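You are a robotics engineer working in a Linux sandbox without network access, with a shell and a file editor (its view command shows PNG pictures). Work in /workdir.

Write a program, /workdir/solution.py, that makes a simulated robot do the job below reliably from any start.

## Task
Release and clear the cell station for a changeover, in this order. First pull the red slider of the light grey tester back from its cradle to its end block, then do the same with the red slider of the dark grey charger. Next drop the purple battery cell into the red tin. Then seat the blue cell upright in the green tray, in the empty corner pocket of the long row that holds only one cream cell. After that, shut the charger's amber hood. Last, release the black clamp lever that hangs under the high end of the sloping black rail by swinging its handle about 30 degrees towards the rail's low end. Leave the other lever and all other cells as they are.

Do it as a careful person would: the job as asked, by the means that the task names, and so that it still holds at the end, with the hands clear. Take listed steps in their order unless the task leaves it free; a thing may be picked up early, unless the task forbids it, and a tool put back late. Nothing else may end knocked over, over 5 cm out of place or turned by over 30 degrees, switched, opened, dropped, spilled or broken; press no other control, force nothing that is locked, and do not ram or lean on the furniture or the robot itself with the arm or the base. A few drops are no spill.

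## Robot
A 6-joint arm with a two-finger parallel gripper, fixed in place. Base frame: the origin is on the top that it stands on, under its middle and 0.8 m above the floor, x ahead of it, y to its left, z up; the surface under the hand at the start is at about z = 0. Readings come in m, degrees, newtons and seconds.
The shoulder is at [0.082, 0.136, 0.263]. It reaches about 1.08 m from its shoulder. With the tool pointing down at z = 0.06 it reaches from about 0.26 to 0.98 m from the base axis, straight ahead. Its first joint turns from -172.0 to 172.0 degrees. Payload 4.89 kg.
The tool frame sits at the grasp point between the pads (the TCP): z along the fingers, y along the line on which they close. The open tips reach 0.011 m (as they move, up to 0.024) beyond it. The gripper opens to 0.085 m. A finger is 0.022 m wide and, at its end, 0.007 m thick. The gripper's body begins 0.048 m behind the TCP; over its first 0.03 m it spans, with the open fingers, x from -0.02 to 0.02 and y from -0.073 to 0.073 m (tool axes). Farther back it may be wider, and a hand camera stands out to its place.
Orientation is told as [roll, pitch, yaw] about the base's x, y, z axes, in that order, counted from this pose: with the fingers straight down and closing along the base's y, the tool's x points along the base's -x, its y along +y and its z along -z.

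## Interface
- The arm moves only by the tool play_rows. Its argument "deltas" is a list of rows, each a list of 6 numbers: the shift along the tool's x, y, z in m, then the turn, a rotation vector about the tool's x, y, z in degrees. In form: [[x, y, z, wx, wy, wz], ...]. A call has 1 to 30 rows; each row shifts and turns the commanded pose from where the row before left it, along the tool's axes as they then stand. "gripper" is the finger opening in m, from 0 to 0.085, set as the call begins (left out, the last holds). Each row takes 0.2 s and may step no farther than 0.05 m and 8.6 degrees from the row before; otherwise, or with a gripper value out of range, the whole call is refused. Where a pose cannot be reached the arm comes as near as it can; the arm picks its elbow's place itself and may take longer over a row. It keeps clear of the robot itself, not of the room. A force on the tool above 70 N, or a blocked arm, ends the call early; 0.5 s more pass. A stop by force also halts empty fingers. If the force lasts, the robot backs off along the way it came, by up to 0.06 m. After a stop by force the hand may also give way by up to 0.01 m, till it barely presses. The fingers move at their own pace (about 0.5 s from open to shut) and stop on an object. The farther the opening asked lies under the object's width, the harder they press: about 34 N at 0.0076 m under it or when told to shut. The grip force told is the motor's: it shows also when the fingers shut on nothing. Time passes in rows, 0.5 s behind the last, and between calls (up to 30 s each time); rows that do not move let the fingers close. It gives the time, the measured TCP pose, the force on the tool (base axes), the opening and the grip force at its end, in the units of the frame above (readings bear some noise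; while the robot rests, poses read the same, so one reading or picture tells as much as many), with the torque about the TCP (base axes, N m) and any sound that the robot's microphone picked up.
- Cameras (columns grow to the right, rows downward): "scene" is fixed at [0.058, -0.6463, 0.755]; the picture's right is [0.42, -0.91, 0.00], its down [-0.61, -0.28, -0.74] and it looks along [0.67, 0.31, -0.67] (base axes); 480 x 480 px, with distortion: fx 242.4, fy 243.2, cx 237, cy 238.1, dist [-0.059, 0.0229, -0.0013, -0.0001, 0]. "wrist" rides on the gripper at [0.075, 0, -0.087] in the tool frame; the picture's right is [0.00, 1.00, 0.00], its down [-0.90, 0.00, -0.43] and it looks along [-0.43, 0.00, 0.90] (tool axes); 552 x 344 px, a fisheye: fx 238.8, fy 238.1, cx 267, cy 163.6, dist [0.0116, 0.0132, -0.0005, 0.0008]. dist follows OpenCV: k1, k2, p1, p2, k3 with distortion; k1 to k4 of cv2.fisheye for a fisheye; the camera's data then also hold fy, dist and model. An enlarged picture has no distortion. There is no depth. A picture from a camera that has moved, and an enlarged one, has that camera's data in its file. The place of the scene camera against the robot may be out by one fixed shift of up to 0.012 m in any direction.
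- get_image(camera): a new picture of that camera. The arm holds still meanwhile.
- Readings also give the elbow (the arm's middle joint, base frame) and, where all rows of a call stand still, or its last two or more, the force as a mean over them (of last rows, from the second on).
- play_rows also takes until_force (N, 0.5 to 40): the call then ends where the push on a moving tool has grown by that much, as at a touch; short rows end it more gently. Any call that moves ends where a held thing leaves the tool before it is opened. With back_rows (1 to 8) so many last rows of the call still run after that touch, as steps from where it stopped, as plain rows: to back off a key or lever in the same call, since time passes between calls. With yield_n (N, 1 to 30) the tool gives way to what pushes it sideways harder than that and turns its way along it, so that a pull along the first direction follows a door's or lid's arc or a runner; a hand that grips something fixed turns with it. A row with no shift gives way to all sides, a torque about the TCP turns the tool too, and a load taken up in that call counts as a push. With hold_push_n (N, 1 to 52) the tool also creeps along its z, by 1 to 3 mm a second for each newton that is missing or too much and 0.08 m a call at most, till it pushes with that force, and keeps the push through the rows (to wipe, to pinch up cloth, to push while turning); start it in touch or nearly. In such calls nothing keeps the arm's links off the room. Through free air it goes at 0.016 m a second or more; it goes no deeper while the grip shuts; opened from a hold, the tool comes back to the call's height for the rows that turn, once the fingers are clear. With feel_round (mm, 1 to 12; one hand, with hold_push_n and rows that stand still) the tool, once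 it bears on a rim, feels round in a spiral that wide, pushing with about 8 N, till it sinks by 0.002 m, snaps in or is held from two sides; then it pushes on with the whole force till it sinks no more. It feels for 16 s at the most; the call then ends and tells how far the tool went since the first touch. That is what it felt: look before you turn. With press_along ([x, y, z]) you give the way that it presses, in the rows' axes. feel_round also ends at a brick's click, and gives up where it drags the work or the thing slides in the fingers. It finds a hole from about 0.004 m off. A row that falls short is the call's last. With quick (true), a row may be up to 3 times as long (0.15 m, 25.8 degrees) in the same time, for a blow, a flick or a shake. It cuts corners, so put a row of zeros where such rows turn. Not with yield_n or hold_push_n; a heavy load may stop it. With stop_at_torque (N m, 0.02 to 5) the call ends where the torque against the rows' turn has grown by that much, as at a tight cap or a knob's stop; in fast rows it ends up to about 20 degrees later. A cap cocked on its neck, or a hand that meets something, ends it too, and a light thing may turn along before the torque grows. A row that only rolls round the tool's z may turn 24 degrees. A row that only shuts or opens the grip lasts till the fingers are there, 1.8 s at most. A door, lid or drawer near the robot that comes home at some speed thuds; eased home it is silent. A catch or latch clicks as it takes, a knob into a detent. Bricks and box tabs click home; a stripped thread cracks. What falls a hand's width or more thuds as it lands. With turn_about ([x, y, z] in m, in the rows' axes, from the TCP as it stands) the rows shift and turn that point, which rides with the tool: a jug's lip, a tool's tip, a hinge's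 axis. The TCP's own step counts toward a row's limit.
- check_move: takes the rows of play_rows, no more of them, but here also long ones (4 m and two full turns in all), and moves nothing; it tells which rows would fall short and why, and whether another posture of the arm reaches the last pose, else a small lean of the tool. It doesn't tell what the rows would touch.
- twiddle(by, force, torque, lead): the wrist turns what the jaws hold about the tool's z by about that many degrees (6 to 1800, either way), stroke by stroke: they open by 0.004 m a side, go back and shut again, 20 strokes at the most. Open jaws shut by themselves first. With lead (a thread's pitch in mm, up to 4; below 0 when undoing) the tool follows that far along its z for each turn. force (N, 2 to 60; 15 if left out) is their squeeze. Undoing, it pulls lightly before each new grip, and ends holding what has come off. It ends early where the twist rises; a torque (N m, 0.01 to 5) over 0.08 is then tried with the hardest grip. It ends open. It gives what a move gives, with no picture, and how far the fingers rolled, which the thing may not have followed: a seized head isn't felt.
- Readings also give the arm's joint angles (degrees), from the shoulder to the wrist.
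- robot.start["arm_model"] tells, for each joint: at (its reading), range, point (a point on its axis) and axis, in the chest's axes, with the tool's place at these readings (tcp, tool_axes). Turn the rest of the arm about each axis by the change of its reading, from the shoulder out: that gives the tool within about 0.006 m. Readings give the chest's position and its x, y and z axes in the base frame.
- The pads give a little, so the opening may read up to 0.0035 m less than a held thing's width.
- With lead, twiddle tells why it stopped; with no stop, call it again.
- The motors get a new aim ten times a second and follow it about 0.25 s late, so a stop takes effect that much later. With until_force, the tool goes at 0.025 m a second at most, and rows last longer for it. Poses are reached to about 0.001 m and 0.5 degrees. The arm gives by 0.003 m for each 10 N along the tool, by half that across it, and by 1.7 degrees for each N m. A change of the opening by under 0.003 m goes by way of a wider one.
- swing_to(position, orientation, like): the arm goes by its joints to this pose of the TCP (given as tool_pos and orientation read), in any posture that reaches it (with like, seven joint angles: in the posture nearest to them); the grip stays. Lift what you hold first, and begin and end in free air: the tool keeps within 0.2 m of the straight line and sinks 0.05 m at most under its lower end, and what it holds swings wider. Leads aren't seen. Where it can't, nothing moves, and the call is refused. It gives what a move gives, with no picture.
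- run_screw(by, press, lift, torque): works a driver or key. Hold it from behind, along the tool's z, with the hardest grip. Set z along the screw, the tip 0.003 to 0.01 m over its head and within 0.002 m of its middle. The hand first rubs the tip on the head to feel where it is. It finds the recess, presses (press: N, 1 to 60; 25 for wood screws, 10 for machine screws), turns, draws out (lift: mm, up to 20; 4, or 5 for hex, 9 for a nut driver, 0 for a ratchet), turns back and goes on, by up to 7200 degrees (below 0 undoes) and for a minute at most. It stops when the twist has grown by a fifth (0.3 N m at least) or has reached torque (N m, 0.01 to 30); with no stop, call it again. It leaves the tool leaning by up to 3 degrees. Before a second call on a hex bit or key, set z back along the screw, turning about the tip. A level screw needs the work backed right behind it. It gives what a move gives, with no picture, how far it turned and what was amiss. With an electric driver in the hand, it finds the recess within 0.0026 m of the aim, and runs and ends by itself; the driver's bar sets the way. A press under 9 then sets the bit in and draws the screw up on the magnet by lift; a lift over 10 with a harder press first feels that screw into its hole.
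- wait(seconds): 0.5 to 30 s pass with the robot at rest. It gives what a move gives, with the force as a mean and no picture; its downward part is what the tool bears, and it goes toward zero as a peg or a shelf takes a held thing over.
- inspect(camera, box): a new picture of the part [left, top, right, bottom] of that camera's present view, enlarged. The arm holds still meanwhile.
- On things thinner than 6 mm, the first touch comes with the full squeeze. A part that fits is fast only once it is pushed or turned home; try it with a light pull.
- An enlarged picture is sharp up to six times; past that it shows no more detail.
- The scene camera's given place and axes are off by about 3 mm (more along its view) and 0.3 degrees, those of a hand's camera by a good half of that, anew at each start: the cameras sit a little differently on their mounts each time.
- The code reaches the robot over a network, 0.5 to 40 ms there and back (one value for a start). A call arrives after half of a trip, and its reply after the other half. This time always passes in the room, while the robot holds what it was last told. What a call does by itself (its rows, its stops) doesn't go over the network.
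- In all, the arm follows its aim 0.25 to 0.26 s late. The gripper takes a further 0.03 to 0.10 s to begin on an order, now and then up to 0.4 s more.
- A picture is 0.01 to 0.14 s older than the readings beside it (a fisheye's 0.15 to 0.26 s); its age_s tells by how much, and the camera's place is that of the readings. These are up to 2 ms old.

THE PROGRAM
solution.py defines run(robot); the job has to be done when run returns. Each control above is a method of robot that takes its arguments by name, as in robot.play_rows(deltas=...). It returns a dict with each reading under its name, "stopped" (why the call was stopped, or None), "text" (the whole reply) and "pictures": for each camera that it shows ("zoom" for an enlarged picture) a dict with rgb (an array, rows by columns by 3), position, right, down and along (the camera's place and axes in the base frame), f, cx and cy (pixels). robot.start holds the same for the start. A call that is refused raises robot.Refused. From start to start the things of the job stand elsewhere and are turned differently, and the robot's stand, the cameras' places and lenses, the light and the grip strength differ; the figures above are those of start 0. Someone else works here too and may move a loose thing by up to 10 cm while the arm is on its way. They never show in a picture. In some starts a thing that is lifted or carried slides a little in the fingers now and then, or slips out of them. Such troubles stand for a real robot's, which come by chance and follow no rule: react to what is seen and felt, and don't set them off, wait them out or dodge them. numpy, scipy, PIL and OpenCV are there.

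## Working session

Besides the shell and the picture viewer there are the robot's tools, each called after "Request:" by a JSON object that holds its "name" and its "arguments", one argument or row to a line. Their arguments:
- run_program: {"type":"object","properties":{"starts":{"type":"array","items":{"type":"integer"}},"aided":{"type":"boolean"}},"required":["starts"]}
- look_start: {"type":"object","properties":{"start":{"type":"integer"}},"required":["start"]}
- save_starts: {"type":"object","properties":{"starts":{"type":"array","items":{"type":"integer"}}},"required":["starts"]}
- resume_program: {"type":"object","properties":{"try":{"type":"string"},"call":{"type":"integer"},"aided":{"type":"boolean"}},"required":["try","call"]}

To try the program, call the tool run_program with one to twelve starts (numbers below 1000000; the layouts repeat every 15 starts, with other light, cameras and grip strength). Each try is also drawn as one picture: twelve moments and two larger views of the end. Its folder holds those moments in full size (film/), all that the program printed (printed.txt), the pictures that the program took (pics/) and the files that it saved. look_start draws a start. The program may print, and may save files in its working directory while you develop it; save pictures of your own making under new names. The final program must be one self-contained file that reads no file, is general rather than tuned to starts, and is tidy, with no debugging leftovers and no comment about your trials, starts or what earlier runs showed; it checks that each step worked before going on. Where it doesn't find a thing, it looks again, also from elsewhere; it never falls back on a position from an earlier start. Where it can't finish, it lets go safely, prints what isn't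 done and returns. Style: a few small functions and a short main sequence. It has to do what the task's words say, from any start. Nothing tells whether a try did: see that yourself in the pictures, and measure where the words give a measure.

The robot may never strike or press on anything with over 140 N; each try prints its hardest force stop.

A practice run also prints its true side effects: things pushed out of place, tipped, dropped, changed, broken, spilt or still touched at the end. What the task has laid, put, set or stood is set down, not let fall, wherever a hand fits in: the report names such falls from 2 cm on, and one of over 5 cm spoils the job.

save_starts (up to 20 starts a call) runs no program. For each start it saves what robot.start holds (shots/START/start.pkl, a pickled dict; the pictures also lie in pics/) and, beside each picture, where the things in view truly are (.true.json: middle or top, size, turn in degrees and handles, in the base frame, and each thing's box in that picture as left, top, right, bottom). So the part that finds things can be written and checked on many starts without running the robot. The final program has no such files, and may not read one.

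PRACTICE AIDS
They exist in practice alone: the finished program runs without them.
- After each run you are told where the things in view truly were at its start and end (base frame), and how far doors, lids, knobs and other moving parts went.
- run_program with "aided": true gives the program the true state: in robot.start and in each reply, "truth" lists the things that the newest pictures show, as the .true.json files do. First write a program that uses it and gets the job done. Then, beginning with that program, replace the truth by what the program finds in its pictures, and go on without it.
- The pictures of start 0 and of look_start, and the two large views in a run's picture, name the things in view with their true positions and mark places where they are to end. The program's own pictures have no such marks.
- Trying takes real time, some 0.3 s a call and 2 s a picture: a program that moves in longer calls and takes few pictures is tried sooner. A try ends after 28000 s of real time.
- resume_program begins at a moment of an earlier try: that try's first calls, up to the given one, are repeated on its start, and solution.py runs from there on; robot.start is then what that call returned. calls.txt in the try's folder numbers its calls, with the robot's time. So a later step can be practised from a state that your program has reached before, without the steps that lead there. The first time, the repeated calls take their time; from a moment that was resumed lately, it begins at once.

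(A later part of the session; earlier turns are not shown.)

Request:
{"name": "run_program", "arguments": {
  "starts": [4,6,7,8],
  "aided": true
}}

```text
start 4: the program ran to its end; ended at 294 s after 213 calls; force stops 0; side effects: none; picture: runs/022_start4/film.png
truly, at the start (base frame, m): red tester probe middle [0.607, -0.328, 0.056], slid to 0.013 (shut 0.0, open 0.013); red charger probe middle [0.316, -0.332, 0.056], slid to 0.013 (shut 0.0, open 0.013); purple returned cell middle [0.399, -0.47, 0.035], turned -152.0 degrees; red reject tin middle [0.361, -0.111, 0.048], turned 161.0 degrees; blue returned cell middle [0.45, -0.495, 0.035], turned 0.0 degrees; green finished tray pocket one top [0.721, -0.377, 0.003], turned 0.0 degrees; amber charger hood middle [0.277, -0.268, 0.093], turned to 80.0 degrees (shut 0.0, open 80.0); left black clamp lever middle [0.914, -0.05, 0.209], turned to -0.0 degrees (shut 0.0, open 32.0); green test button middle [0.628, -0.247, 0.045], slid to -0.0 (shut 0.0, open 0.003); black charge dial middle [0.378, -0.253, 0.049], turned to 0.0 degrees (shut 0.0, open 90.0); orange charge button middle [0.398, -0.33, 0.045], slid to -0.0 (shut 0.0, open 0.003); labelled cell middle [0.721, -0.263, 0.038], turned 63.0 degrees
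truly, at the end (base frame, m): red tester probe middle [0.608, -0.328, 0.056], slid to 0.0127 (shut 0.0, open 0.013); red charger probe middle [0.316, -0.332, 0.056], slid to 0.013 (shut 0.0, open 0.013); red reject tin middle [0.361, -0.111, 0.048], turned 161.0 degrees; blue returned cell middle [0.386, -0.48, 0.011], turned -9.0 degrees; green finished tray pocket one top [0.721, -0.377, 0.003], turned 0.0 degrees; amber charger hood middle [0.277, -0.268, 0.093], turned to 80.0 degrees (shut 0.0, open 80.0); left black clamp lever middle [0.914, -0.05, 0.209], turned to -0.0 degrees (shut 0.0, open 32.0); orange charge button middle [0.398, -0.33, 0.045], slid to -0.0 (shut 0.0, open 0.003); black charge dial middle [0.378, -0.253, 0.049], turned to 0.0 degrees (shut 0.0, open 90.0); top left drawer middle [0.073, -0.449, -0.153], slid to 0.0 (shut 0.0, open 0.38)
truly, parts that move: red tester probe slides from 0 (shut) to 13 (open) mm: 13 at the start, 12.7 to 13 on the way, 12.7 at the end; red charger probe slides from 0 (shut) to 13 (open) mm: 13 at the start, 13 to 13 on the way, 13 at the end; amber charger hood turns from 0 (shut) to 80 (open) degrees: 80 at the start, 80 to 80 on the way, 80 at the end; left black clamp lever turns from 0 (shut) to 32 (open) degrees: -0 at the start, -0 to -0 on the way, -0 at the end; green test button slides from 0 (shut) to 3 (open) mm: -0 at the start, -0 to -0 on the way, -0 at the end; black charge dial turns from 0 (shut) to 90 (open) degrees: 0 at the start, 0 to 0 on the way, 0 at the end; orange charge button slides from 0 (shut) to 3 (open) mm: -0 at the start, -0 to -0 on the way, -0 at the end; top left drawer slides from 0 (shut) to 380 (open) mm: 0 at the start, 0 to 0 on the way, 0 at the end
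The purple cell slipped out of the fingers.
The blue cell slipped out of the fingers.
Stopped: the blue cell does not stay where it belongs. Not done: blue.

start 6: the program ran to its end; ended at 232 s after 168 calls; force stops 0; side effects: none; picture: runs/022_start6/film.png
truly, at the start (base frame, m): red tester probe middle [0.268, -0.732, 0.056], slid to 0.013 (shut 0.0, open 0.013); red charger probe middle [0.06, -0.529, 0.056], slid to 0.013 (shut 0.0, open 0.013); purple returned cell middle [-0.026, -0.834, 0.035], turned -85.0 degrees; red reject tin middle [0.35, -0.405, 0.048], turned 125.0 degrees; blue returned cell middle [0.091, -0.687, 0.035], turned -45.0 degrees; green finished tray pocket one top [0.366, -0.795, 0.003], turned -45.0 degrees; amber charger hood middle [0.077, -0.456, 0.093], turned to 80.0 degrees (shut 0.0, open 80.0); left black clamp lever middle [0.682, -0.752, 0.209], turned to -0.0 degrees (shut 0.0, open 32.0); orange charge button middle [0.119, -0.585, 0.045], slid to -0.0 (shut 0.0, open 0.003); black charge dial middle [0.159, -0.517, 0.049], turned to 0.0 degrees (shut 0.0, open 90.0)
truly, at the end (base frame, m): red tester probe middle [0.268, -0.732, 0.056], slid to 0.013 (shut 0.0, open 0.013); red charger probe middle [0.06, -0.529, 0.056], slid to 0.013 (shut 0.0, open 0.013); purple returned cell middle [0.095, -0.769, 0.011], turned -98.0 degrees; red reject tin middle [0.35, -0.405, 0.048], turned 125.0 degrees; blue returned cell middle [0.046, -0.654, 0.011], turned -149.0 degrees; green finished tray pocket one top [0.366, -0.795, 0.003], turned -45.0 degrees; amber charger hood middle [0.077, -0.456, 0.093], turned to 80.0 degrees (shut 0.0, open 80.0); left black clamp lever middle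 [0.682, -0.752, 0.209], turned to -0.0 degrees (shut 0.0, open 32.0); orange charge button middle [0.119, -0.585, 0.045], slid to -0.0 (shut 0.0, open 0.003); charger contact pin middle [-0.008, -0.462, 0.054], slid to -0.0 (shut 0.0, open 0.004); black charge dial middle [0.159, -0.517, 0.049], turned to 0.0 degrees (shut 0.0, open 90.0); green test button middle [0.34, -0.689, 0.045], slid to -0.0 (shut 0.0, open 0.003)
truly, parts that move: red tester probe slides from 0 (shut) to 13 (open) mm: 13 at the start, 13 to 13 on the way, 13 at the end; red charger probe slides from 0 (shut) to 13 (open) mm: 13 at the start, 13 to 13 on the way, 13 at the end; amber charger hood turns from 0 (shut) to 80 (open) degrees: 80 at the start, 80 to 80 on the way, 80 at the end; left black clamp lever turns from 0 (shut) to 32 (open) degrees: -0 at the start, -0 to -0 on the way, -0 at the end; orange charge button slides from 0 (shut) to 3 (open) mm: -0 at the start, -0 to -0 on the way, -0 at the end; black charge dial turns from 0 (shut) to 90 (open) degrees: 0 at the start, 0 to 0 on the way, 0 at the end; charger contact pin slides from 0 (shut) to 4 (open) mm: -0 at the start, -0 to -0 on the way, -0 at the end; tester contact pin slides from 0 (shut) to 4 (open) mm: -0 at the start, -0 to -0 on the way, -0 at the end
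The purple cell slipped out of the fingers.
Stopped: the purple cell does not stay where it belongs. Not done: purple; blue.

start 7: the program ran to its end; ended at 93 s after 91 calls; force stops 0; side effects: none; picture: runs/022_start7/film.png
truly, at the start (base frame, m): red tester probe middle [0.661, 0.197, 0.056], slid to 0.013 (shut 0.0, open 0.013); red charger probe middle [0.458, -0.011, 0.056], slid to 0.013 (shut 0.0, open 0.013); purple returned cell middle [0.753, 0.008, 0.035], turned -95.0 degrees; red reject tin middle [0.226, 0.274, 0.048], turned -128.0 degrees; blue returned cell middle [0.595, 0.041, 0.035], turned 45.0 degrees; green finished tray pocket one top [0.704, 0.316, 0.003], turned 45.0 degrees; amber charger hood middle [0.385, 0.006, 0.093], turned to 80.0 degrees (shut 0.0, open 80.0); left black clamp lever middle [0.681, 0.611, 0.209], turned to -0.0 degrees (shut 0.0, open 32.0); orange charge button middle [0.515, 0.048, 0.045], slid to -0.0 (shut 0.0, open 0.003); black charge dial middle [0.446, 0.088, 0.049], turned to 0.0 degrees (shut 0.0, open 90.0); green test button middle [0.619, 0.269, 0.045], slid to -0.0 (shut 0.0, open 0.003)
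truly, at the end (base frame, m): red tester probe middle [0.661, 0.197, 0.056], slid to 0.013 (shut 0.0, open 0.013); red charger probe middle [0.458, -0.011, 0.056], slid to 0.013 (shut 0.0, open 0.013); purple returned cell middle [0.818, 0.147, 0.011], turned -123.0 degrees; red reject tin middle [0.226, 0.274, 0.048], turned -128.0 degrees; blue returned cell middle [0.595, 0.041, 0.035], turned 45.0 degrees; green finished tray pocket one top [0.704, 0.316, 0.003], turned 45.0 degrees; amber charger hood middle [0.385, 0.006, 0.093], turned to 80.0 degrees (shut 0.0, open 80.0); left black clamp lever middle [0.681, 0.611, 0.209], turned to -0.0 degrees (shut 0.0, open 32.0); tester contact pin middle [0.594, 0.13, 0.054], slid to -0.0 (shut 0.0, open 0.004); green test button middle [0.619, 0.269, 0.045], slid to -0.0 (shut 0.0, open 0.003); new cell middle [0.768, 0.41, 0.038], turned 25.0 degrees; green finished tray middle [0.677, 0.37, 0.013], turned 45.0 degrees; new cell middle [0.795, 0.437, 0.038], turned -131.0 degrees; labelled cell middle [0.677, 0.397, 0.038], turned -26.0 degrees; new cell middle [0.741, 0.437, 0.038], turned -96.0 degrees; new cell middle [0.822, 0.464, 0.038], turned 36.0 degrees
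truly, parts that move: red tester probe slides from 0 (shut) to 13 (open) mm: 13 at the start, 13 to 13 on the way, 13 at the end; red charger probe slides from 0 (shut) to 13 (open) mm: 13 at the start, 13 to 13 on the way, 13 at the end; amber charger hood turns from 0 (shut) to 80 (open) degrees: 80 at the start, 80 to 80 on the way, 80 at the end; left black clamp lever turns from 0 (shut) to 32 (open) degrees: -0 at the start, -0 to -0 on the way, -0 at the end; orange charge button slides from 0 (shut) to 3 (open) mm: -0 at the start, -0 to -0 on the way, -0 at the end; black charge dial turns from 0 (shut) to 90 (open) degrees: 0 at the start, 0 to 0 on the way, 0 at the end; green test button slides from 0 (shut) to 3 (open) mm: -0 at the start, -0 to -0 on the way, -0 at the end; top left drawer slides from 0 (shut) to 380 (open) mm: 0 at the start, 0 to 0 on the way, 0 at the end
The purple cell slipped out of the fingers.
Stopped: a place is out of reach. Not done: purple; blue.

start 8: the program ran to its end; ended at 241 s after 208 calls; force stops 0; side effects: none; picture: runs/022_start8/film.png
truly, at the start (base frame, m): red tester probe middle [0.707, -0.378, 0.056], slid to 0.013 (shut 0.0, open 0.013); red charger probe middle [0.416, -0.382, 0.056], slid to 0.013 (shut 0.0, open 0.013); purple returned cell middle [0.899, -0.514, 0.035], turned -178.0 degrees; red reject tin middle [0.558, -0.151, 0.048], turned -146.0 degrees; blue returned cell middle [0.55, -0.443, 0.035], turned 0.0 degrees; green finished tray pocket one top [0.821, -0.325, 0.003], turned 0.0 degrees; amber charger hood middle [0.377, -0.318, 0.093], turned to 80.0 degrees (shut 0.0, open 80.0); left black clamp lever middle [1.014, -0.1, 0.209], turned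 to -0.0 degrees (shut 0.0, open 32.0); labelled cell middle [0.821, -0.211, 0.038], turned 63.0 degrees; green test button middle [0.728, -0.297, 0.045], slid to -0.0 (shut 0.0, open 0.003); labelled cell middle [0.859, -0.211, 0.038], turned -46.0 degrees; black charge dial middle [0.478, -0.303, 0.049], turned to 0.0 degrees (shut 0.0, open 90.0); labelled cell middle [0.859, -0.249, 0.038], turned -71.0 degrees; green finished tray middle [0.84, -0.268, 0.013], turned 0.0 degrees
truly, at the end (base frame, m): red tester probe middle [0.707, -0.378, 0.056], slid to 0.013 (shut 0.0, open 0.013); red charger probe middle [0.416, -0.382, 0.056], slid to 0.013 (shut 0.0, open 0.013); purple returned cell middle [0.608, -0.528, 0.011], turned -129.0 degrees; red reject tin middle [0.558, -0.151, 0.048], turned -146.0 degrees; blue returned cell middle [0.55, -0.443, 0.035], turned 0.0 degrees; green finished tray pocket one top [0.821, -0.325, 0.003], turned 0.0 degrees; amber charger hood middle [0.377, -0.318, 0.093], turned to 80.0 degrees (shut 0.0, open 80.0); left black clamp lever middle [1.014, -0.1, 0.209], turned to -0.0 degrees (shut 0.0, open 32.0); orange charge button middle [0.498, -0.38, 0.045], slid to -0.0 (shut 0.0, open 0.003); green test button middle [0.728, -0.297, 0.045], slid to -0.0 (shut 0.0, open 0.003); black charge dial middle [0.478, -0.303, 0.049], turned to 0.0 degrees (shut 0.0, open 90.0); green finished tray middle [0.84, -0.268, 0.013], turned 0.0 degrees; labelled cell middle [0.859, -0.249, 0.038], turned -71.0 degrees; labelled cell middle [0.821, -0.211, 0.038], turned 63.0 degrees; new cell middle [0.933, -0.304, 0.038], turned -20.0 degrees; labelled cell middle [0.859, -0.211, 0.038], turned -46.0 degrees
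truly, parts that move: red tester probe slides from 0 (shut) to 13 (open) mm: 13 at the start, 13 to 13 on the way, 13 at the end; red charger probe slides from 0 (shut) to 13 (open) mm: 13 at the start, 13 to 13 on the way, 13 at the end; amber charger hood turns from 0 (shut) to 80 (open) degrees: 80 at the start, 80 to 80 on the way, 80 at the end; left black clamp lever turns from 0 (shut) to 32 (open) degrees: -0 at the start, -0 to -0 on the way, -0 at the end; green test button slides from 0 (shut) to 3 (open) mm: -0 at the start, -0 to -0 on the way, -0 at the end; black charge dial turns from 0 (shut) to 90 (open) degrees: 0 at the start, 0 to 0 on the way, 0 at the end; orange charge button slides from 0 (shut) to 3 (open) mm: -0 at the start, -0 to -0 on the way, -0 at the end; charger contact pin slides from 0 (shut) to 4 (open) mm: -0 at the start, -0 to -0 on the way, -0 at the end
The purple cell slipped out of the fingers.
Stopped: the purple cell does not stay where it belongs. Not done: purple; blue.
```

```bash
cd /workdir/dev; ls; wc -l p*.py; cat p1.py p2.py
```

```text
base.py
dbg.py
dm.py
e1.py
e2.py
e3.py
e4.py
e5.py
e6.py
e7.py
kin.py
lay.py
mk.sh
mont.py
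motion.py
ov.py
p1.py
p2.py
p3.py
p4.py
p5.py
q1.py
q2.py
q3.py
sm.sh
st.py
t.py
tl.py
tri.py
tv.py
tv2.py
tv3.py
tv4.py
  117 p1.py
  171 p2.py
  160 p3.py
  120 p4.py
  262 p5.py
  830 total
"""Releases and clears the cell station: two sliders, two cells, the hood and the clamp lever.

Lengths are in m, angles in degrees. Once the station is found, all places are told in its frame: the origin
lies on the bench under the tester's slider, x is the way the sliders are pulled, y points to the back.
"""
from contextlib import suppress
from itertools import permutations, product

import cv2
import numpy as np
from scipy.ndimage import map_coordinates
from scipy.optimize import least_squares
from scipy.spatial.transform import Rotation

X, Y, UP = np.eye(3)
FINGERS_DOWN = np.diag([-1.0, 1.0, -1.0])
TIP = 0.022  # from the TCP to the ends of the shut fingers
WRIST = 0.26  # from the TCP back to the middle of the wrist
OPEN, WIDE = 0.042, 0.085  # the opening that goes round a knob or a cell, and the widest

# Hue, its tolerance and the least saturation.
COLOURS = {"red": (2, 15, 0.33), "orange": (26, 10, 0.4), "green": (135, 25, 0.25),
           "blue": (197, 24, 0.21), "purple": (312, 32, 0.09)}

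# The build of the equipment.
SLIDERS = {"tester": np.array([0, 0, 0.056]), "charger": np.array([-0.291, -0.004, 0.056])}
BUTTONS = {"orange": np.array([-0.209, -0.002, 0.047]), "green": np.array([0.021, 0.081, 0.047])}
HOOD_HINGE, LEVER_HUB = np.array([-0.331, 0.040, 0.045]), np.array([0.305, 0.280, 0.23])
SLIDER_SIZE, SLIDER_TRAVEL, KNOB_HEIGHT = (0.0195, 0.0255, 0.019), 0.013, 0.076
CELL_RADIUS, CELL_LENGTH, CAP_RADIUS, TIN_RADIUS, TIN_HEIGHT = 0.0105, 0.07, 0.0078, 0.057, 0.095
TRAY_SIZE, TRAY_TOP, HOUSING_TOP = (0.079, 0.155, 0.026), 0.026, 0.043
POCKET_PITCH, POCKET_RADIUS, POCKET_FLOOR = 0.038, 0.012, 0.003
FIXTURES = {  # two opposite corners of each
    "bench": [(-2, -2, -1), (2, 2, 0)],
    "tester": [(-0.13, -0.04, 0), (0.045, 0.11, 0.047)], "tester cradle": [(-0.11, -0.015, 0), (0.03, 0.015, 0.066)],
    "charger": [(-0.42, -0.04, 0), (-0.18, 0.115, 0.05)], "charger cradle": [(-0.4, -0.02, 0), (-0.26, 0.01, 0.066)],
    "hood": [(-0.42, 0.035, 0), (-0.245, 0.105, 0.147)], "feed and panel": [(0.19, -0.02, 0), (0.7, 0.17, 0.08)],
    "pillar": [(0.138, 0.276, 0), (0.265, 0.404, 0.45)], "rail": [(0.16, 0.29, 0.24), (0.8, 0.42, 0.45)],
    "post": [(-0.127, 0.517, 0), (-0.078, 0.6, 1.2)], "post foot": [(-0.125, 0.39, 0), (0.02, 0.7, 0.04)],
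    "cable": [(0.12, 0.29, 0.224), (0.25, 0.305, 0.236)], "cable bend": [(0.086, 0.3, 0.205), (0.125, 0.335, 0.234)],
    "cable fall": [(0.088, 0.33, 0.07), (0.13, 0.415, 0.215)], "cable end": [(0.05, 0.4, 0), (0.11, 0.46, 0.08)],
    "cabinet": [(-0.6, 0.587, 0), (-0.227, 0.9, 0.5)]}
# The middles of the parts of the bench that are searched for loose things.
ZONES = np.array([(-0.15, -0.13, 0), (0.08, 0.1, 0), (-0.15, 0.24, 0), (0.15, -0.13, 0), (-0.38, -0.12, 0), (-0.33, 0.2, 0)])
FREE_SPOTS = np.array([(-0.1, -0.15, 0), (-0.22, -0.15, 0), (0.02, -0.15, 0)])


class Unfinished(Exception):
    """A step cannot be done."""


class Slipped(Exception):
    """The cell has left the fingers."""


# ---- Geometry

def unit(v):
    return np.asarray(v, float) / np.linalg.norm(v)


def apart(a, b):
    """The level distance between two places."""
    return np.hypot(a[0] - b[0], a[1] - b[1])


def wrap(angle):
    return (angle + 180) % 360 - 180


def bearing(v):
    return np.degrees(np.arctan2(v[1], v[0]))


def turn(axes, angles):
    return Rotation.from_euler(axes, angles, degrees=True).as_matrix()


def facing(heading, lean=0.0, roll=0.0):
    """The tool's axes: fingers down, then leaned towards the heading and rolled about it."""
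    return turn("yxz", [-lean, roll, heading]) @ FINGERS_DOWN


def way_to(pos, rot, behind=0.0, above=0.0):
    """A pose to set out from, behind or above a goal, and that goal."""
    return [(pos - behind * rot[:, 2] + above * UP, rot), (pos, rot)]


def hood_handle(angle):
    return HOOD_HINGE + turn("x", -angle) @ [0, -0.0916, 0.0273]


def lever_tip(angle):
    return LEVER_HUB + turn("y", -angle) @ [0.004, -0.014, -0.0725]


def ring(radius, z=0.0):
    angles = np.linspace(0, 2 * np.pi, 32, endpoint=False)
    return np.c_[radius * np.cos(angles), radius * np.sin(angles), np.full(32, z)]


def block(size):
    return np.array(list(product((-0.5, 0.5), repeat=3))) * size


def placed(points, pose):
    """A shape's points at a pose: x, y, z, the bearing and the tilt from upright."""
    return points @ turn("yz", [pose[4], pose[3]]).T + pose[:3]


CELL = np.r_[ring(CELL_RADIUS, -CELL_LENGTH / 2), ring(CELL_RADIUS, CELL_LENGTH / 2)]
CAP = CELL_LENGTH / 2 * UP
TIN = np.r_[ring(TIN_RADIUS, TIN_HEIGHT), ring(0.95 * TIN_RADIUS, 0.5 * TIN_HEIGHT)]  # the part above its label
TRAY = block(TRAY_SIZE) + TRAY_TOP / 2 * UP
POCKETS = np.array([[(x * POCKET_PITCH, y * POCKET_PITCH, TRAY_TOP) for y in (-1.5, -0.5, 0.5, 1.5)] for x in (-0.5, 0.5)])


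# ---- Seeing

def project(view, points):
    x, y, z = np.moveaxis((points - view["position"]) @ view["axes"], -1, 0)
    off = np.hypot(x, y) + 1e-9
    scale = np.arctan2(off, z) / off if view.get("model") == "fisheye" else 1 / np.maximum(z, 1e-3)
    return np.stack([view["cx"] + view["f"] * scale * x, view["cy"] + view["f"] * scale * y], -1)


def at_height(view, pixel, z):
    ray = view["axes"] @ [pixel[0] - view["cx"], pixel[1] - view["cy"], view["f"]]
    share = (z - view["position"][2]) / ray[2]
    return view["position"] + ray * (share if share > 0 else 1)


def sample(image, view, points):
    u, v = np.moveaxis(project(view, points), -1, 0)
    return map_coordinates(image, [v, u], output=float, order=1)


def in_frame(view, origin, axes):
    return {**view, "position": (view["position"] - origin) @ axes, "axes": axes.T @ view["axes"]}


def white_balance(rgb):
    """The gains that make a picture's light greys neutral."""
    pixels = rgb.reshape(-1, 3).astype(float)
    top = pixels.max(1)
    grey = np.median(pixels[(top >= np.percentile(top, 40)) & (pixels.min(1) >= 0.75 * top)], axis=0)
    return grey.mean() / grey


def mask(view, colour):
    hue, tolerance, least = COLOURS[colour]
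    h, s, v = cv2.split(cv2.cvtColor(view["rgb"], cv2.COLOR_RGB2HSV))
    return np.uint8((abs(wrap(h - hue)) < tolerance) & (s > least) & (s * v > 0.2 * least * np.percentile(v, 90)))


def patches(view, colour, z, smallest, largest, speck=3):
    """The outline and the place (at height z) of each whole patch of a colour whose width lies within the bounds."""
    solid = cv2.morphologyEx(mask(view, colour), cv2.MORPH_OPEN, cv2.getStructuringElement(cv2.MORPH_ELLIPSE, (speck, speck)))
    solid = cv2.morphologyEx(solid, cv2.MORPH_CLOSE, np.ones((speck + 2, speck + 2)))
    for contour in cv2.findContours(solid, cv2.RETR_EXTERNAL, cv2.CHAIN_APPROX_NONE)[0]:
        middle, radius = cv2.minEnclosingCircle(contour)
        place = at_height(view, middle, z)
        distance = np.linalg.norm(place - view["position"])
        whole = contour.min() > 1 and (contour.max(0) < np.array(solid.shape[::-1]) - 2).all()
        if whole and distance < 2 and smallest < 2 * radius * distance / view["f"] < largest:
            yield contour[:, 0], place


def fit(view, outline, shape, guess, spread, sides=slice(None)):
    """Lays a shape's silhouette over an outline, or some sides of it; spread tells how free each number of the pose is.

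    Gives the misfit (in mm, less in a coarse picture) and the pose.
    """
    ways = ring(1)[sides, :2].T
    seen = (outline @ ways).max(0)
    guess, spread = np.array(guess, float), np.array(spread, float)
    mm = 1000 * np.linalg.norm(guess[:3] - view["position"]) / view["f"]

    def gaps(change):
        return mm * ((project(view, placed(shape, guess + change * spread)) @ ways).max(0) - seen)

    def errors(change):
        gap = gaps(change)
        return np.r_[gap / (0.25 + gap ** 2) ** 0.25, change]

    change = least_squares(errors, np.zeros(5), method="lm", max_nfev=300).x
    return (abs(gaps(change)).mean() + (change ** 2).sum() / 64) / (1 + mm), guess + change * spread


def best_fit(fits, limit):
    misfit, pose = min(fits, key=lambda f: f[0], default=(limit, None))
    return pose if misfit < limit else None


def see_slider(view, near):
    return best_fit((fit(view, outline, block(SLIDER_SIZE), [*place, 0, 0], [0.1, 0.1, 1e-5, 1, 0.01])
                     for outline, place in patches(view, "red", near[2], 0.02, 0.05, 9) if apart(place, near) < 0.035), 2)


def groove(view, cell, end):
    """How plainly one end of a lying cell shows the crimp that runs round it below its cap."""
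    side = ring(CELL_RADIUS)[np.argsort(placed(ring(1), cell) @ (view["position"] - cell[:3]))[-9:]]
    heights = end * np.linspace(0.0287, 0.0322, 15)
    light = np.log(sample(view["rgb"][..., 1], view, placed(side + np.outer(heights, UP)[:, None], cell)) + 0.02)
    return abs(light[6:] + light[:-6] - 2 * light[3:-3]).mean()


def see_cell(view, colour):
    """The pose of a cell that stands on the bench, or lies on the bench, the tray or a housing."""
    fits = []
    for outline, place in patches(view, colour, CELL_LENGTH / 2, 0.015, 0.095):
        if apart(place, ZONES.mean(0)) < 0.6:
            fits.append(fit(view, outline, CELL, [*place, 0, 0], [0.1, 0.1, 2e-4, 0.01, 0.01]))
            for ground, way in product((0, TRAY_TOP, HOUSING_TOP), (0, 60, 120)):
                guess = [*at_height(view, project(view, place), ground + CELL_RADIUS), way, 90]
                misfit, pose = fit(view, outline, CELL, guess, [0.1, 0.1, 1e-4, 100, 0.01])
                pose[3] += 180 * (groove(view, pose, -1) > groove(view, pose, 1))
                fits.append((misfit + 0.2, pose))
    return best_fit(fits, 1.8)


def see_tin(view):
    return best_fit((fit(view, outline, TIN, [*place[:2], 0, 0, 0], [0.1, 0.1, 2e-4, 0.01, 0.01])
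                     for outline, place in patches(view, "red", 0.8 * TIN_HEIGHT, 0.09, 0.2)), 8)


def see_tray(view):
    return best_fit((fit(view, outline, TRAY, [*place[:2], 0, way, 0], [0.1, 0.1, 1e-5, 100, 0.01])
                     for outline, place in patches(view, "green", TRAY_TOP, 0.12, 0.25) for way in (0, 60, 120)), 5)


def see_empty(view, tray):
    """Which pockets, by long row, show the tray's green."""
    return sample(mask(view, "green"), view, placed(POCKETS, tray)[:, :, None] + ring(0.006)).mean(-1) > 0.5


def dark_discs(view, circles, shifts):
    """The shift at which pairs of circles best part a dark inside from a lighter outside."""
    light = np.log(view["rgb"][..., 1] + 0.02)
    inside, outside = (sample(light, view, circle.reshape(-1, 3) + shifts[:, None]) for circle in circles)
    return shifts[np.clip(outside - inside, -0.3, 0.3).sum(1).argmax()]


def see_rim(view, tray, pocket):
    """Places a pocket exactly, by the rims of it and its neighbours."""
    near = np.array([p for p in placed(POCKETS, tray).reshape(-1, 3) if apart(p, pocket) < 1.5 * POCKET_PITCH])
    shifts = np.array(list(product(np.linspace(-0.006, 0.006, 49), np.linspace(-0.006, 0.006, 49), [0])))
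    return pocket + dark_discs(view, [near[:, None] + ring(POCKET_RADIUS + d) for d in (-0.0006, 0.0006)], shifts)


def see_held(view, held):
    """The pose of the blue cell in the fingers: its cap tells how far it has slid, its foot how it has swung."""
    shifts = np.array(list(product([0], np.linspace(-0.002, 0.002, 9), np.linspace(-0.004, 0.018, 67))))
    cap = placed(CAP, held) + dark_discs(view, [placed(ring(CAP_RADIUS + d) + CAP, held) for d in (-0.0006, 0.0006)], shifts)
    pose = best_fit((fit(view, outline, CELL - CAP, [*cap, *held[3:]], [1e-4, 0.003, 1e-4, 0.01, 10], slice(18, 31))
                     for outline, _ in patches(view, "blue", held[2], 0.03, 0.13)), 2)
    return held if pose is None else np.r_[placed(-CAP, pose), pose[3:]]


def rod_contrast(view, start, end, radius):
    """How much darker the picture is along a rod than on both sides of it."""
    side = radius * unit(np.cross(end - start, start - view["position"]))
    lines = np.linspace(start, end, 15) + np.multiply.outer([-1.5, 1.5, -0.6, 0, 0.6], side)[:, None]
    light = np.log(sample(view["rgb"][..., 1], view, lines) + 0.04)
    return light[:2].mean(1).min() - light[2:].mean()


def see_hood(view):
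    """The angle by which the hood stands open, or None."""
    contrast, angle = max((rod_contrast(view, hood_handle(a) - 0.018 * X, hood_handle(a) + 0.018 * X, 0.0052), a)
                          for a in range(-10, 100))
    return angle if contrast > 0.3 else None


def see_lever(views):
    """The lever's angle and its hub's shift along the rail, or None."""
    def contrast(angle, shift):
        tip = lever_tip(angle) + shift * X
        return np.mean([rod_contrast(view, tip + 0.75 * (LEVER_HUB - lever_tip(angle)), tip, 0.0048) for view in views])

    best = max(product(range(-10, 46, 2), np.linspace(-0.012, 0.012, 25)), key=lambda pose: contrast(*pose))
    return best if contrast(*best) > 0.2 else None


LOOSE = {"purple cell": (CELL, lambda view: see_cell(view, "purple")), "tin": (TIN, see_tin),
         "blue cell": (CELL, lambda view: see_cell(view, "blue")), "tray": (TRAY * [1, 1, 2.8], see_tray)}
```

```bash
cd /workdir/dev; cat p3.py p4.py
```

```text
# ---- The hand

class Hand:
    """The gripper with the cameras, and what it knows of the things round it."""

    def __init__(self, robot):
        self.robot, self.origin, self.axes = robot, np.zeros(3), np.eye(3)
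        self.base = np.array(robot.start["arm_model"]["point"][0])
        self.obstacles, self.seen = dict(FIXTURES), {}
        self.held = None  # the pose of the held cell in the tool's frame
        self.read(robot.start)
        self.aim = self.pos, self.rot
        self.lenses = {name: {**p, "axes": np.c_[p["right"], p["down"], p["along"]], "gains": white_balance(p["rgb"])}
                       for name, p in robot.start["pictures"].items()}
        self.lenses["wrist"] = in_frame(self.lenses["wrist"], self.pos, self.rot)
        self.mount_error = np.zeros(3)

    def read(self, reply):
        self.pos = (reply["tool_pos"] - self.origin) @ self.axes
        self.rot = self.axes.T @ turn("xyz", reply["orientation"]) @ FINGERS_DOWN
        self.gap = reply["finger_gap"]

    def shift_frame(self, origin, axes):
        self.origin, self.axes = self.origin + self.axes @ origin, self.axes @ axes
        self.base = (self.base - origin) @ axes
        (self.pos, self.rot), self.aim = (((p - origin) @ axes, axes.T @ r) for p, r in ((self.pos, self.rot), self.aim))

    def look(self, point, radius, camera="wrist"):
        """An enlarged picture of what lies round a point."""
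        lens = self.lenses[camera]
        target = (point - self.pos) @ self.rot if camera == "wrist" else self.origin + self.axes @ point
        size = np.array(lens["rgb"].shape[1::-1])
        half = np.clip(lens["f"] * radius / np.linalg.norm(target - lens["position"]), 40, size.min() / 2)
        middle = np.clip(project(lens, target), half, size - half)
        box = [int(v) for v in (*(middle - half), *(middle + half))]
        p = self.robot.inspect(camera=camera, box=box)["pictures"]["zoom"]
        view = in_frame({**p, "axes": np.c_[p["right"], p["down"], p["along"]]}, self.origin, self.axes)
        view["rgb"] = cv2.GaussianBlur(np.float32(p["rgb"] * lens["gains"] / 255), (0, 0), 1.2)
        if camera == "wrist":
            view["position"] -= self.rot @ self.mount_error
        return view

    def ahead(self, pos):
        """The heading at which the wrist is untwisted."""
        return bearing(pos[:3] - self.base) - np.degrees(np.arcsin(min(1, 0.134 / apart(pos, self.base))))

    def twist(self, pos, rot):
        return wrap(bearing(rot[:, 1]) - 90 - self.ahead(pos))

    def all_round(self, point, leans):
        return [facing(self.ahead(point) + twist, lean) for twist in range(-150, 151, 15) for lean in leans]

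    def faces(self, rot):
        return Rotation.from_matrix(self.rot.T @ rot).magnitude() < np.radians(5)

    def between(self, start, end, share):
        """A pose on the line between two; the wrist turns the way that keeps it off its stops."""
        (p0, r0), (p1, r1) = start, end
        h0, h1 = (self.ahead(p) + self.twist(p, r) for p, r in (start, end))
        level = turn("z", -h0) @ r0
        tilt = Rotation.from_matrix(level.T @ turn("z", -h1) @ r1).as_rotvec()
        return p0 + share * (p1 - p0), turn("z", h0 + share * (h1 - h0)) @ level @ Rotation.from_rotvec(share * tilt).as_matrix()

    def path(self, start, end, step=0.04, angle=7):
        """Poses from one to another, eased at both ends."""
        turning = 8 * Rotation.from_matrix(start[1].T @ self.between(start, end, 1 / 8)[1]).magnitude()
        count = max(np.linalg.norm(end[0] - start[0]) / step, 1.15 * np.degrees(turning) / angle)
        pace = np.r_[0.3, 0.7, np.ones(int(count)), 0.6, 0.2]
        return [self.between(start, end, share) for share in np.cumsum(pace) / pace.sum()]

    def rows(self, poses):
        return [np.r_[(p1 - p0) @ r0, Rotation.from_matrix(r0.T @ r1).as_rotvec(degrees=True)].tolist()
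                for (p0, r0), (p1, r1) in zip([self.aim, *poses], poses)]

    def follow(self, poses, **options):
        """Goes through the poses, as far as the arm gets. Tells whether something stopped it."""
        for first in range(0, len(poses), 30):
            part = poses[first:first + 30]
            reply = self.robot.play_rows(deltas=self.rows(part), **options)
            self.read(self.robot.wait(seconds=0.5) if self.held is not None and reply["stopped"] else reply)
            astray = reply["stopped"] or np.linalg.norm(self.pos - part[-1][0]) > 0.008
            self.aim = self.between(part[-1], (self.pos, self.rot), 1 if astray else 0.25)
            if self.held is not None and self.gap < CELL_RADIUS:
                self.held = None
                raise Slipped
            if astray:
                break
        return bool(reply["stopped"])

    def move(self, pos, rot=None):
        goal = pos, self.aim[1] if rot is None else rot
        for _ in range(3):
            if self.follow(self.path(self.aim, goal)):
                raise Unfinished("the hand was stopped on its way")
            if np.linalg.norm(self.pos - pos) < 0.008:
                return
        raise Unfinished("a place is out of reach")

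    def feel(self, pos, force=5, step=0.005):
        """Goes slowly towards a place. Tells whether a touch ended the move."""
        return self.follow(self.path(self.aim, (pos, self.aim[1]), step), until_force=force)

    def grip(self, gap):
        if gap > 0:
            self.held = None
        self.follow([self.aim], gripper=gap)

    def back_off(self, distance):
        self.move(self.aim[0] - distance * self.rot[:, 2])

    def avoid(self, name, points):
        self.obstacles[name] = [points.min(0) * [1, 1, 0], points.max(0)]

    def clearances(self, pos, rot, gap):
        """The distances from the obstacles to balls that stand for the hand, its load and the wrist."""
        balls = [(0, side * (gap / 2 + out), z, radius) for side in (-1, 1)
                 for out, z, radius in ((0, 0.01, 0.01), (0.008, -0.018, 0.014), (0.018, -0.05, 0.022))]
        balls += [(0, 0, -0.1, 0.042), (0, 0, -0.15, 0.042), (0, 0, -0.24, 0.055),
                  (0.083, 0, -0.1, 0.026), (-0.04, 0, -0.11, 0.022)]
        across = turn("z", self.ahead(pos - WRIST * rot[:, 2]))[:, 1] @ rot
        joint = 0.1 * unit(np.cross(across, UP)) - WRIST * UP
        balls += [(*joint, 0.055), (*(joint - 0.134 * across), 0.06)]
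        if self.held is not None:
            balls += [(*p, CELL_RADIUS) for p in placed(np.outer([-0.025, 0, 0.025], UP), self.held)]
        balls, boxes = np.array(balls), np.array(list(self.obstacles.values()))
        middles = (pos + balls[:, :3] @ rot.T)[:, None]
        return np.linalg.norm(middles - np.clip(middles, boxes[:, 0], boxes[:, 1]), axis=2) - balls[:, 3:]

    def reaches(self, poses):
        rows = self.rows(self.path(self.aim, poses[0], 0.5, 90) + poses[1:])
        return "every row is in reach" in self.robot.check_move(deltas=rows)["text"]

    def choose(self, ways, gap=OPEN):
        """Of several ways, the roomiest and easiest that the arm reaches, or None."""
        def cost(way):
            (start, _), (pos, rot) = way
            room = np.min([self.clearances(p, rot, gap) for p in np.linspace(start, pos, 6)], axis=0)
            if room.min() < -0.002 or abs(self.twist(pos, rot)) > 160:
                return np.inf
            stretch = max(0, apart(pos - WRIST * rot[:, 2], self.base) - 0.78)
            return ((np.maximum(0.02 - room, 0) / 0.01) ** 2).sum() + (stretch / 0.04) ** 2 \
                + 5 * (1 + rot[2, 2]) + (self.twist(pos, rot) / 120) ** 2 - 0.4 * self.faces(rot)

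        ranked = sorted((cost(way), index) for index, way in enumerate(ways))
        return next((ways[index] for price, index in ranked if price < np.inf and self.reaches(ways[index])), None)

    def travel(self, pos, rot):
        """Goes up, across and down, no higher than the obstacles ask for."""
        ends = [self.aim, (pos, rot)]
        margin = np.minimum(0.025, np.minimum(*(self.clearances(p, r, self.gap) for p, r in ends)) - 0.003)
        for height in (0 if apart(pos, self.pos) < 0.04 else 0.175, 0.175, 0.2, 0.235):
            way = [(p + max(0, height - p[2]) * UP, r) for p, r in ends]
            if all((self.clearances(p, r, self.gap) > margin).all() for p, r in self.path(*way, 0.02)):
                break
        for p, r in way:
            if min(np.linalg.norm(p - self.aim[0]), np.linalg.norm(p - pos)) > 0.005:
                self.move(p, r)
        self.move(pos, rot)


# ---- Finding

def needed(found, lack):
    if found is None:
        raise Unfinished(lack)
    return found


def frame_of(tester, charger):
    return tester * [1, 1, 0], turn("z", bearing(charger - tester) - bearing(SLIDERS["charger"]))


def draw_in(hand, rise):
    """Takes the hand towards the base, where there is room to turn. An arm that is hemmed in first swings to the front."""
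    for _ in range(5):
        inwards = np.clip(apart(hand.pos, hand.base) - 0.35, 0, 0.1) * unit((hand.base - hand.pos) * [1, 1, 0])
        if hand.reaches([(hand.pos + inwards + rise * UP, hand.rot)]):
            return hand.move(hand.pos + inwards + rise * UP)
        swing = turn("z", -8 * np.sign(hand.axes[1] @ (hand.pos - hand.base)))
        hand.move(hand.base + swing @ (hand.pos - hand.base), swing @ hand.rot)


def spot_station(hand):
    """The station's rough frame: two red sliders, told apart by the buttons on their housings."""
    spots = {colour: [] for colour in ("red", *BUTTONS)}
    for _ in range(3):
        for camera, side in product(("scene", "wrist"), (-30, 0, -65, 35, 70)):
            view = hand.look(turn("z", side) @ [0.65, 0, 0], 0.35, camera)
            for colour, found in spots.items():
                found += [place for _, place in patches(view, colour, 0.056 if colour == "red" else 0.047, 0.008, 0.05)]
            for tester, charger in permutations(spots["red"], 2):
                origin, axes = frame_of(tester, charger)
                if apart(origin + axes @ SLIDERS["charger"], charger) < 0.02 and all(
                        any(apart(origin + axes @ place, spot) < 0.02 for spot in spots[colour])
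                        for colour, place in BUTTONS.items()):
                    return origin, axes
        draw_in(hand, 0.06)
    raise Unfinished("the tester and the charger are not to be seen")


def sight_slider(hand, name, twists=range(-150, 151, 15)):
    """A slider's place, seen from straight above it or, failing that, aslant."""
    home = SLIDERS[name]
    for lean in (-20, -8, 5):
        turns = [facing(hand.ahead(home) + twist, lean) for twist in twists]
        way = hand.choose([way_to(home - 0.12 * rot[:, 2], rot) for rot in turns], hand.gap)
        if way is not None:
            hand.travel(*way[0])
            slider = see_slider(hand.look(home, 0.05), home)
            if slider is not None:
                return slider[:3]
    raise Unfinished(f"the {name}'s slider is not to be seen")


def observe(hand, name, view):
    """Looks for a loose thing in a picture and notes where it is."""
    shape, see = LOOSE[name]
    pose = see(view)
    if pose is not None:
        hand.seen[name] = pose
        hand.avoid(name, placed(shape, pose))
    return pose


def survey(hand):
    """Notes the loose things that the scene camera shows."""
    for zone in ZONES[:4]:
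        if unseen := LOOSE.keys() - hand.seen.keys():
            view = hand.look(zone, 0.26, "scene")
            for name in unseen:
                observe(hand, name, view)


def find_station(hand):
    """Sets the station's frame. Two looks at one slider from different sides also tell the wrist camera's error."""
    hand.shift_frame(*spot_station(hand))
    survey(hand)
    draw_in(hand, 0)
    (first, before), (second, after) = ((sight_slider(hand, "tester", [twist]), hand.rot) for twist in (80, -80))
    hand.mount_error[:2] = np.linalg.solve((before - after)[:2, :2], (first - second)[:2])
    hand.shift_frame(*frame_of(second - after @ hand.mount_error, sight_slider(hand, "charger")))
    survey(hand)


def search(hand, name):
    """Sightings of a loose thing, zone by zone from where it last was: by the scene camera, and from above."""
    zones = sorted(ZONES, key=lambda zone: apart(zone, hand.seen.get(name, hand.pos)))
    for camera, zone in [("scene", zones[0]), *product(("wrist", "scene"), zones)]:
        if camera == "wrist":
            way = hand.choose([way_to(zone - rot @ [0.08, 0, 0.27], rot) for rot in hand.all_round(zone, (0, 20))], hand.gap)
            if way is None:
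                continue
            hand.travel(*way[0])
        if observe(hand, name, hand.look(zone, 0.26, camera)) is not None:
            yield hand.seen[name]


def close_in(hand, name, plan, radius):
    """Follows a loose thing till it is seen from the start of the way that plan gives for it.

    Gives the thing's pose, that way and the last picture.
    """
    sightings, found, view = search(hand, name), hand.seen.get(name), None
    for _ in range(12):
        if found is None:
            found, view = needed(next(sightings, None), f"the {name} is not to be seen within reach"), None
        way = plan(found)
        if way is None:
            found = None
        elif view is not None and np.linalg.norm(way[0][0] - hand.pos) < 0.01 and hand.faces(way[0][1]):
            return found, way, view
        else:
            hand.travel(*way[0])
            view = hand.look(placed(LOOSE[name][0], found).mean(0), radius)
            if name == "purple cell":
                observe(hand, "blue cell", view)
            found = observe(hand, name, view)
    raise Unfinished(f"the {name} cannot be reached")
```

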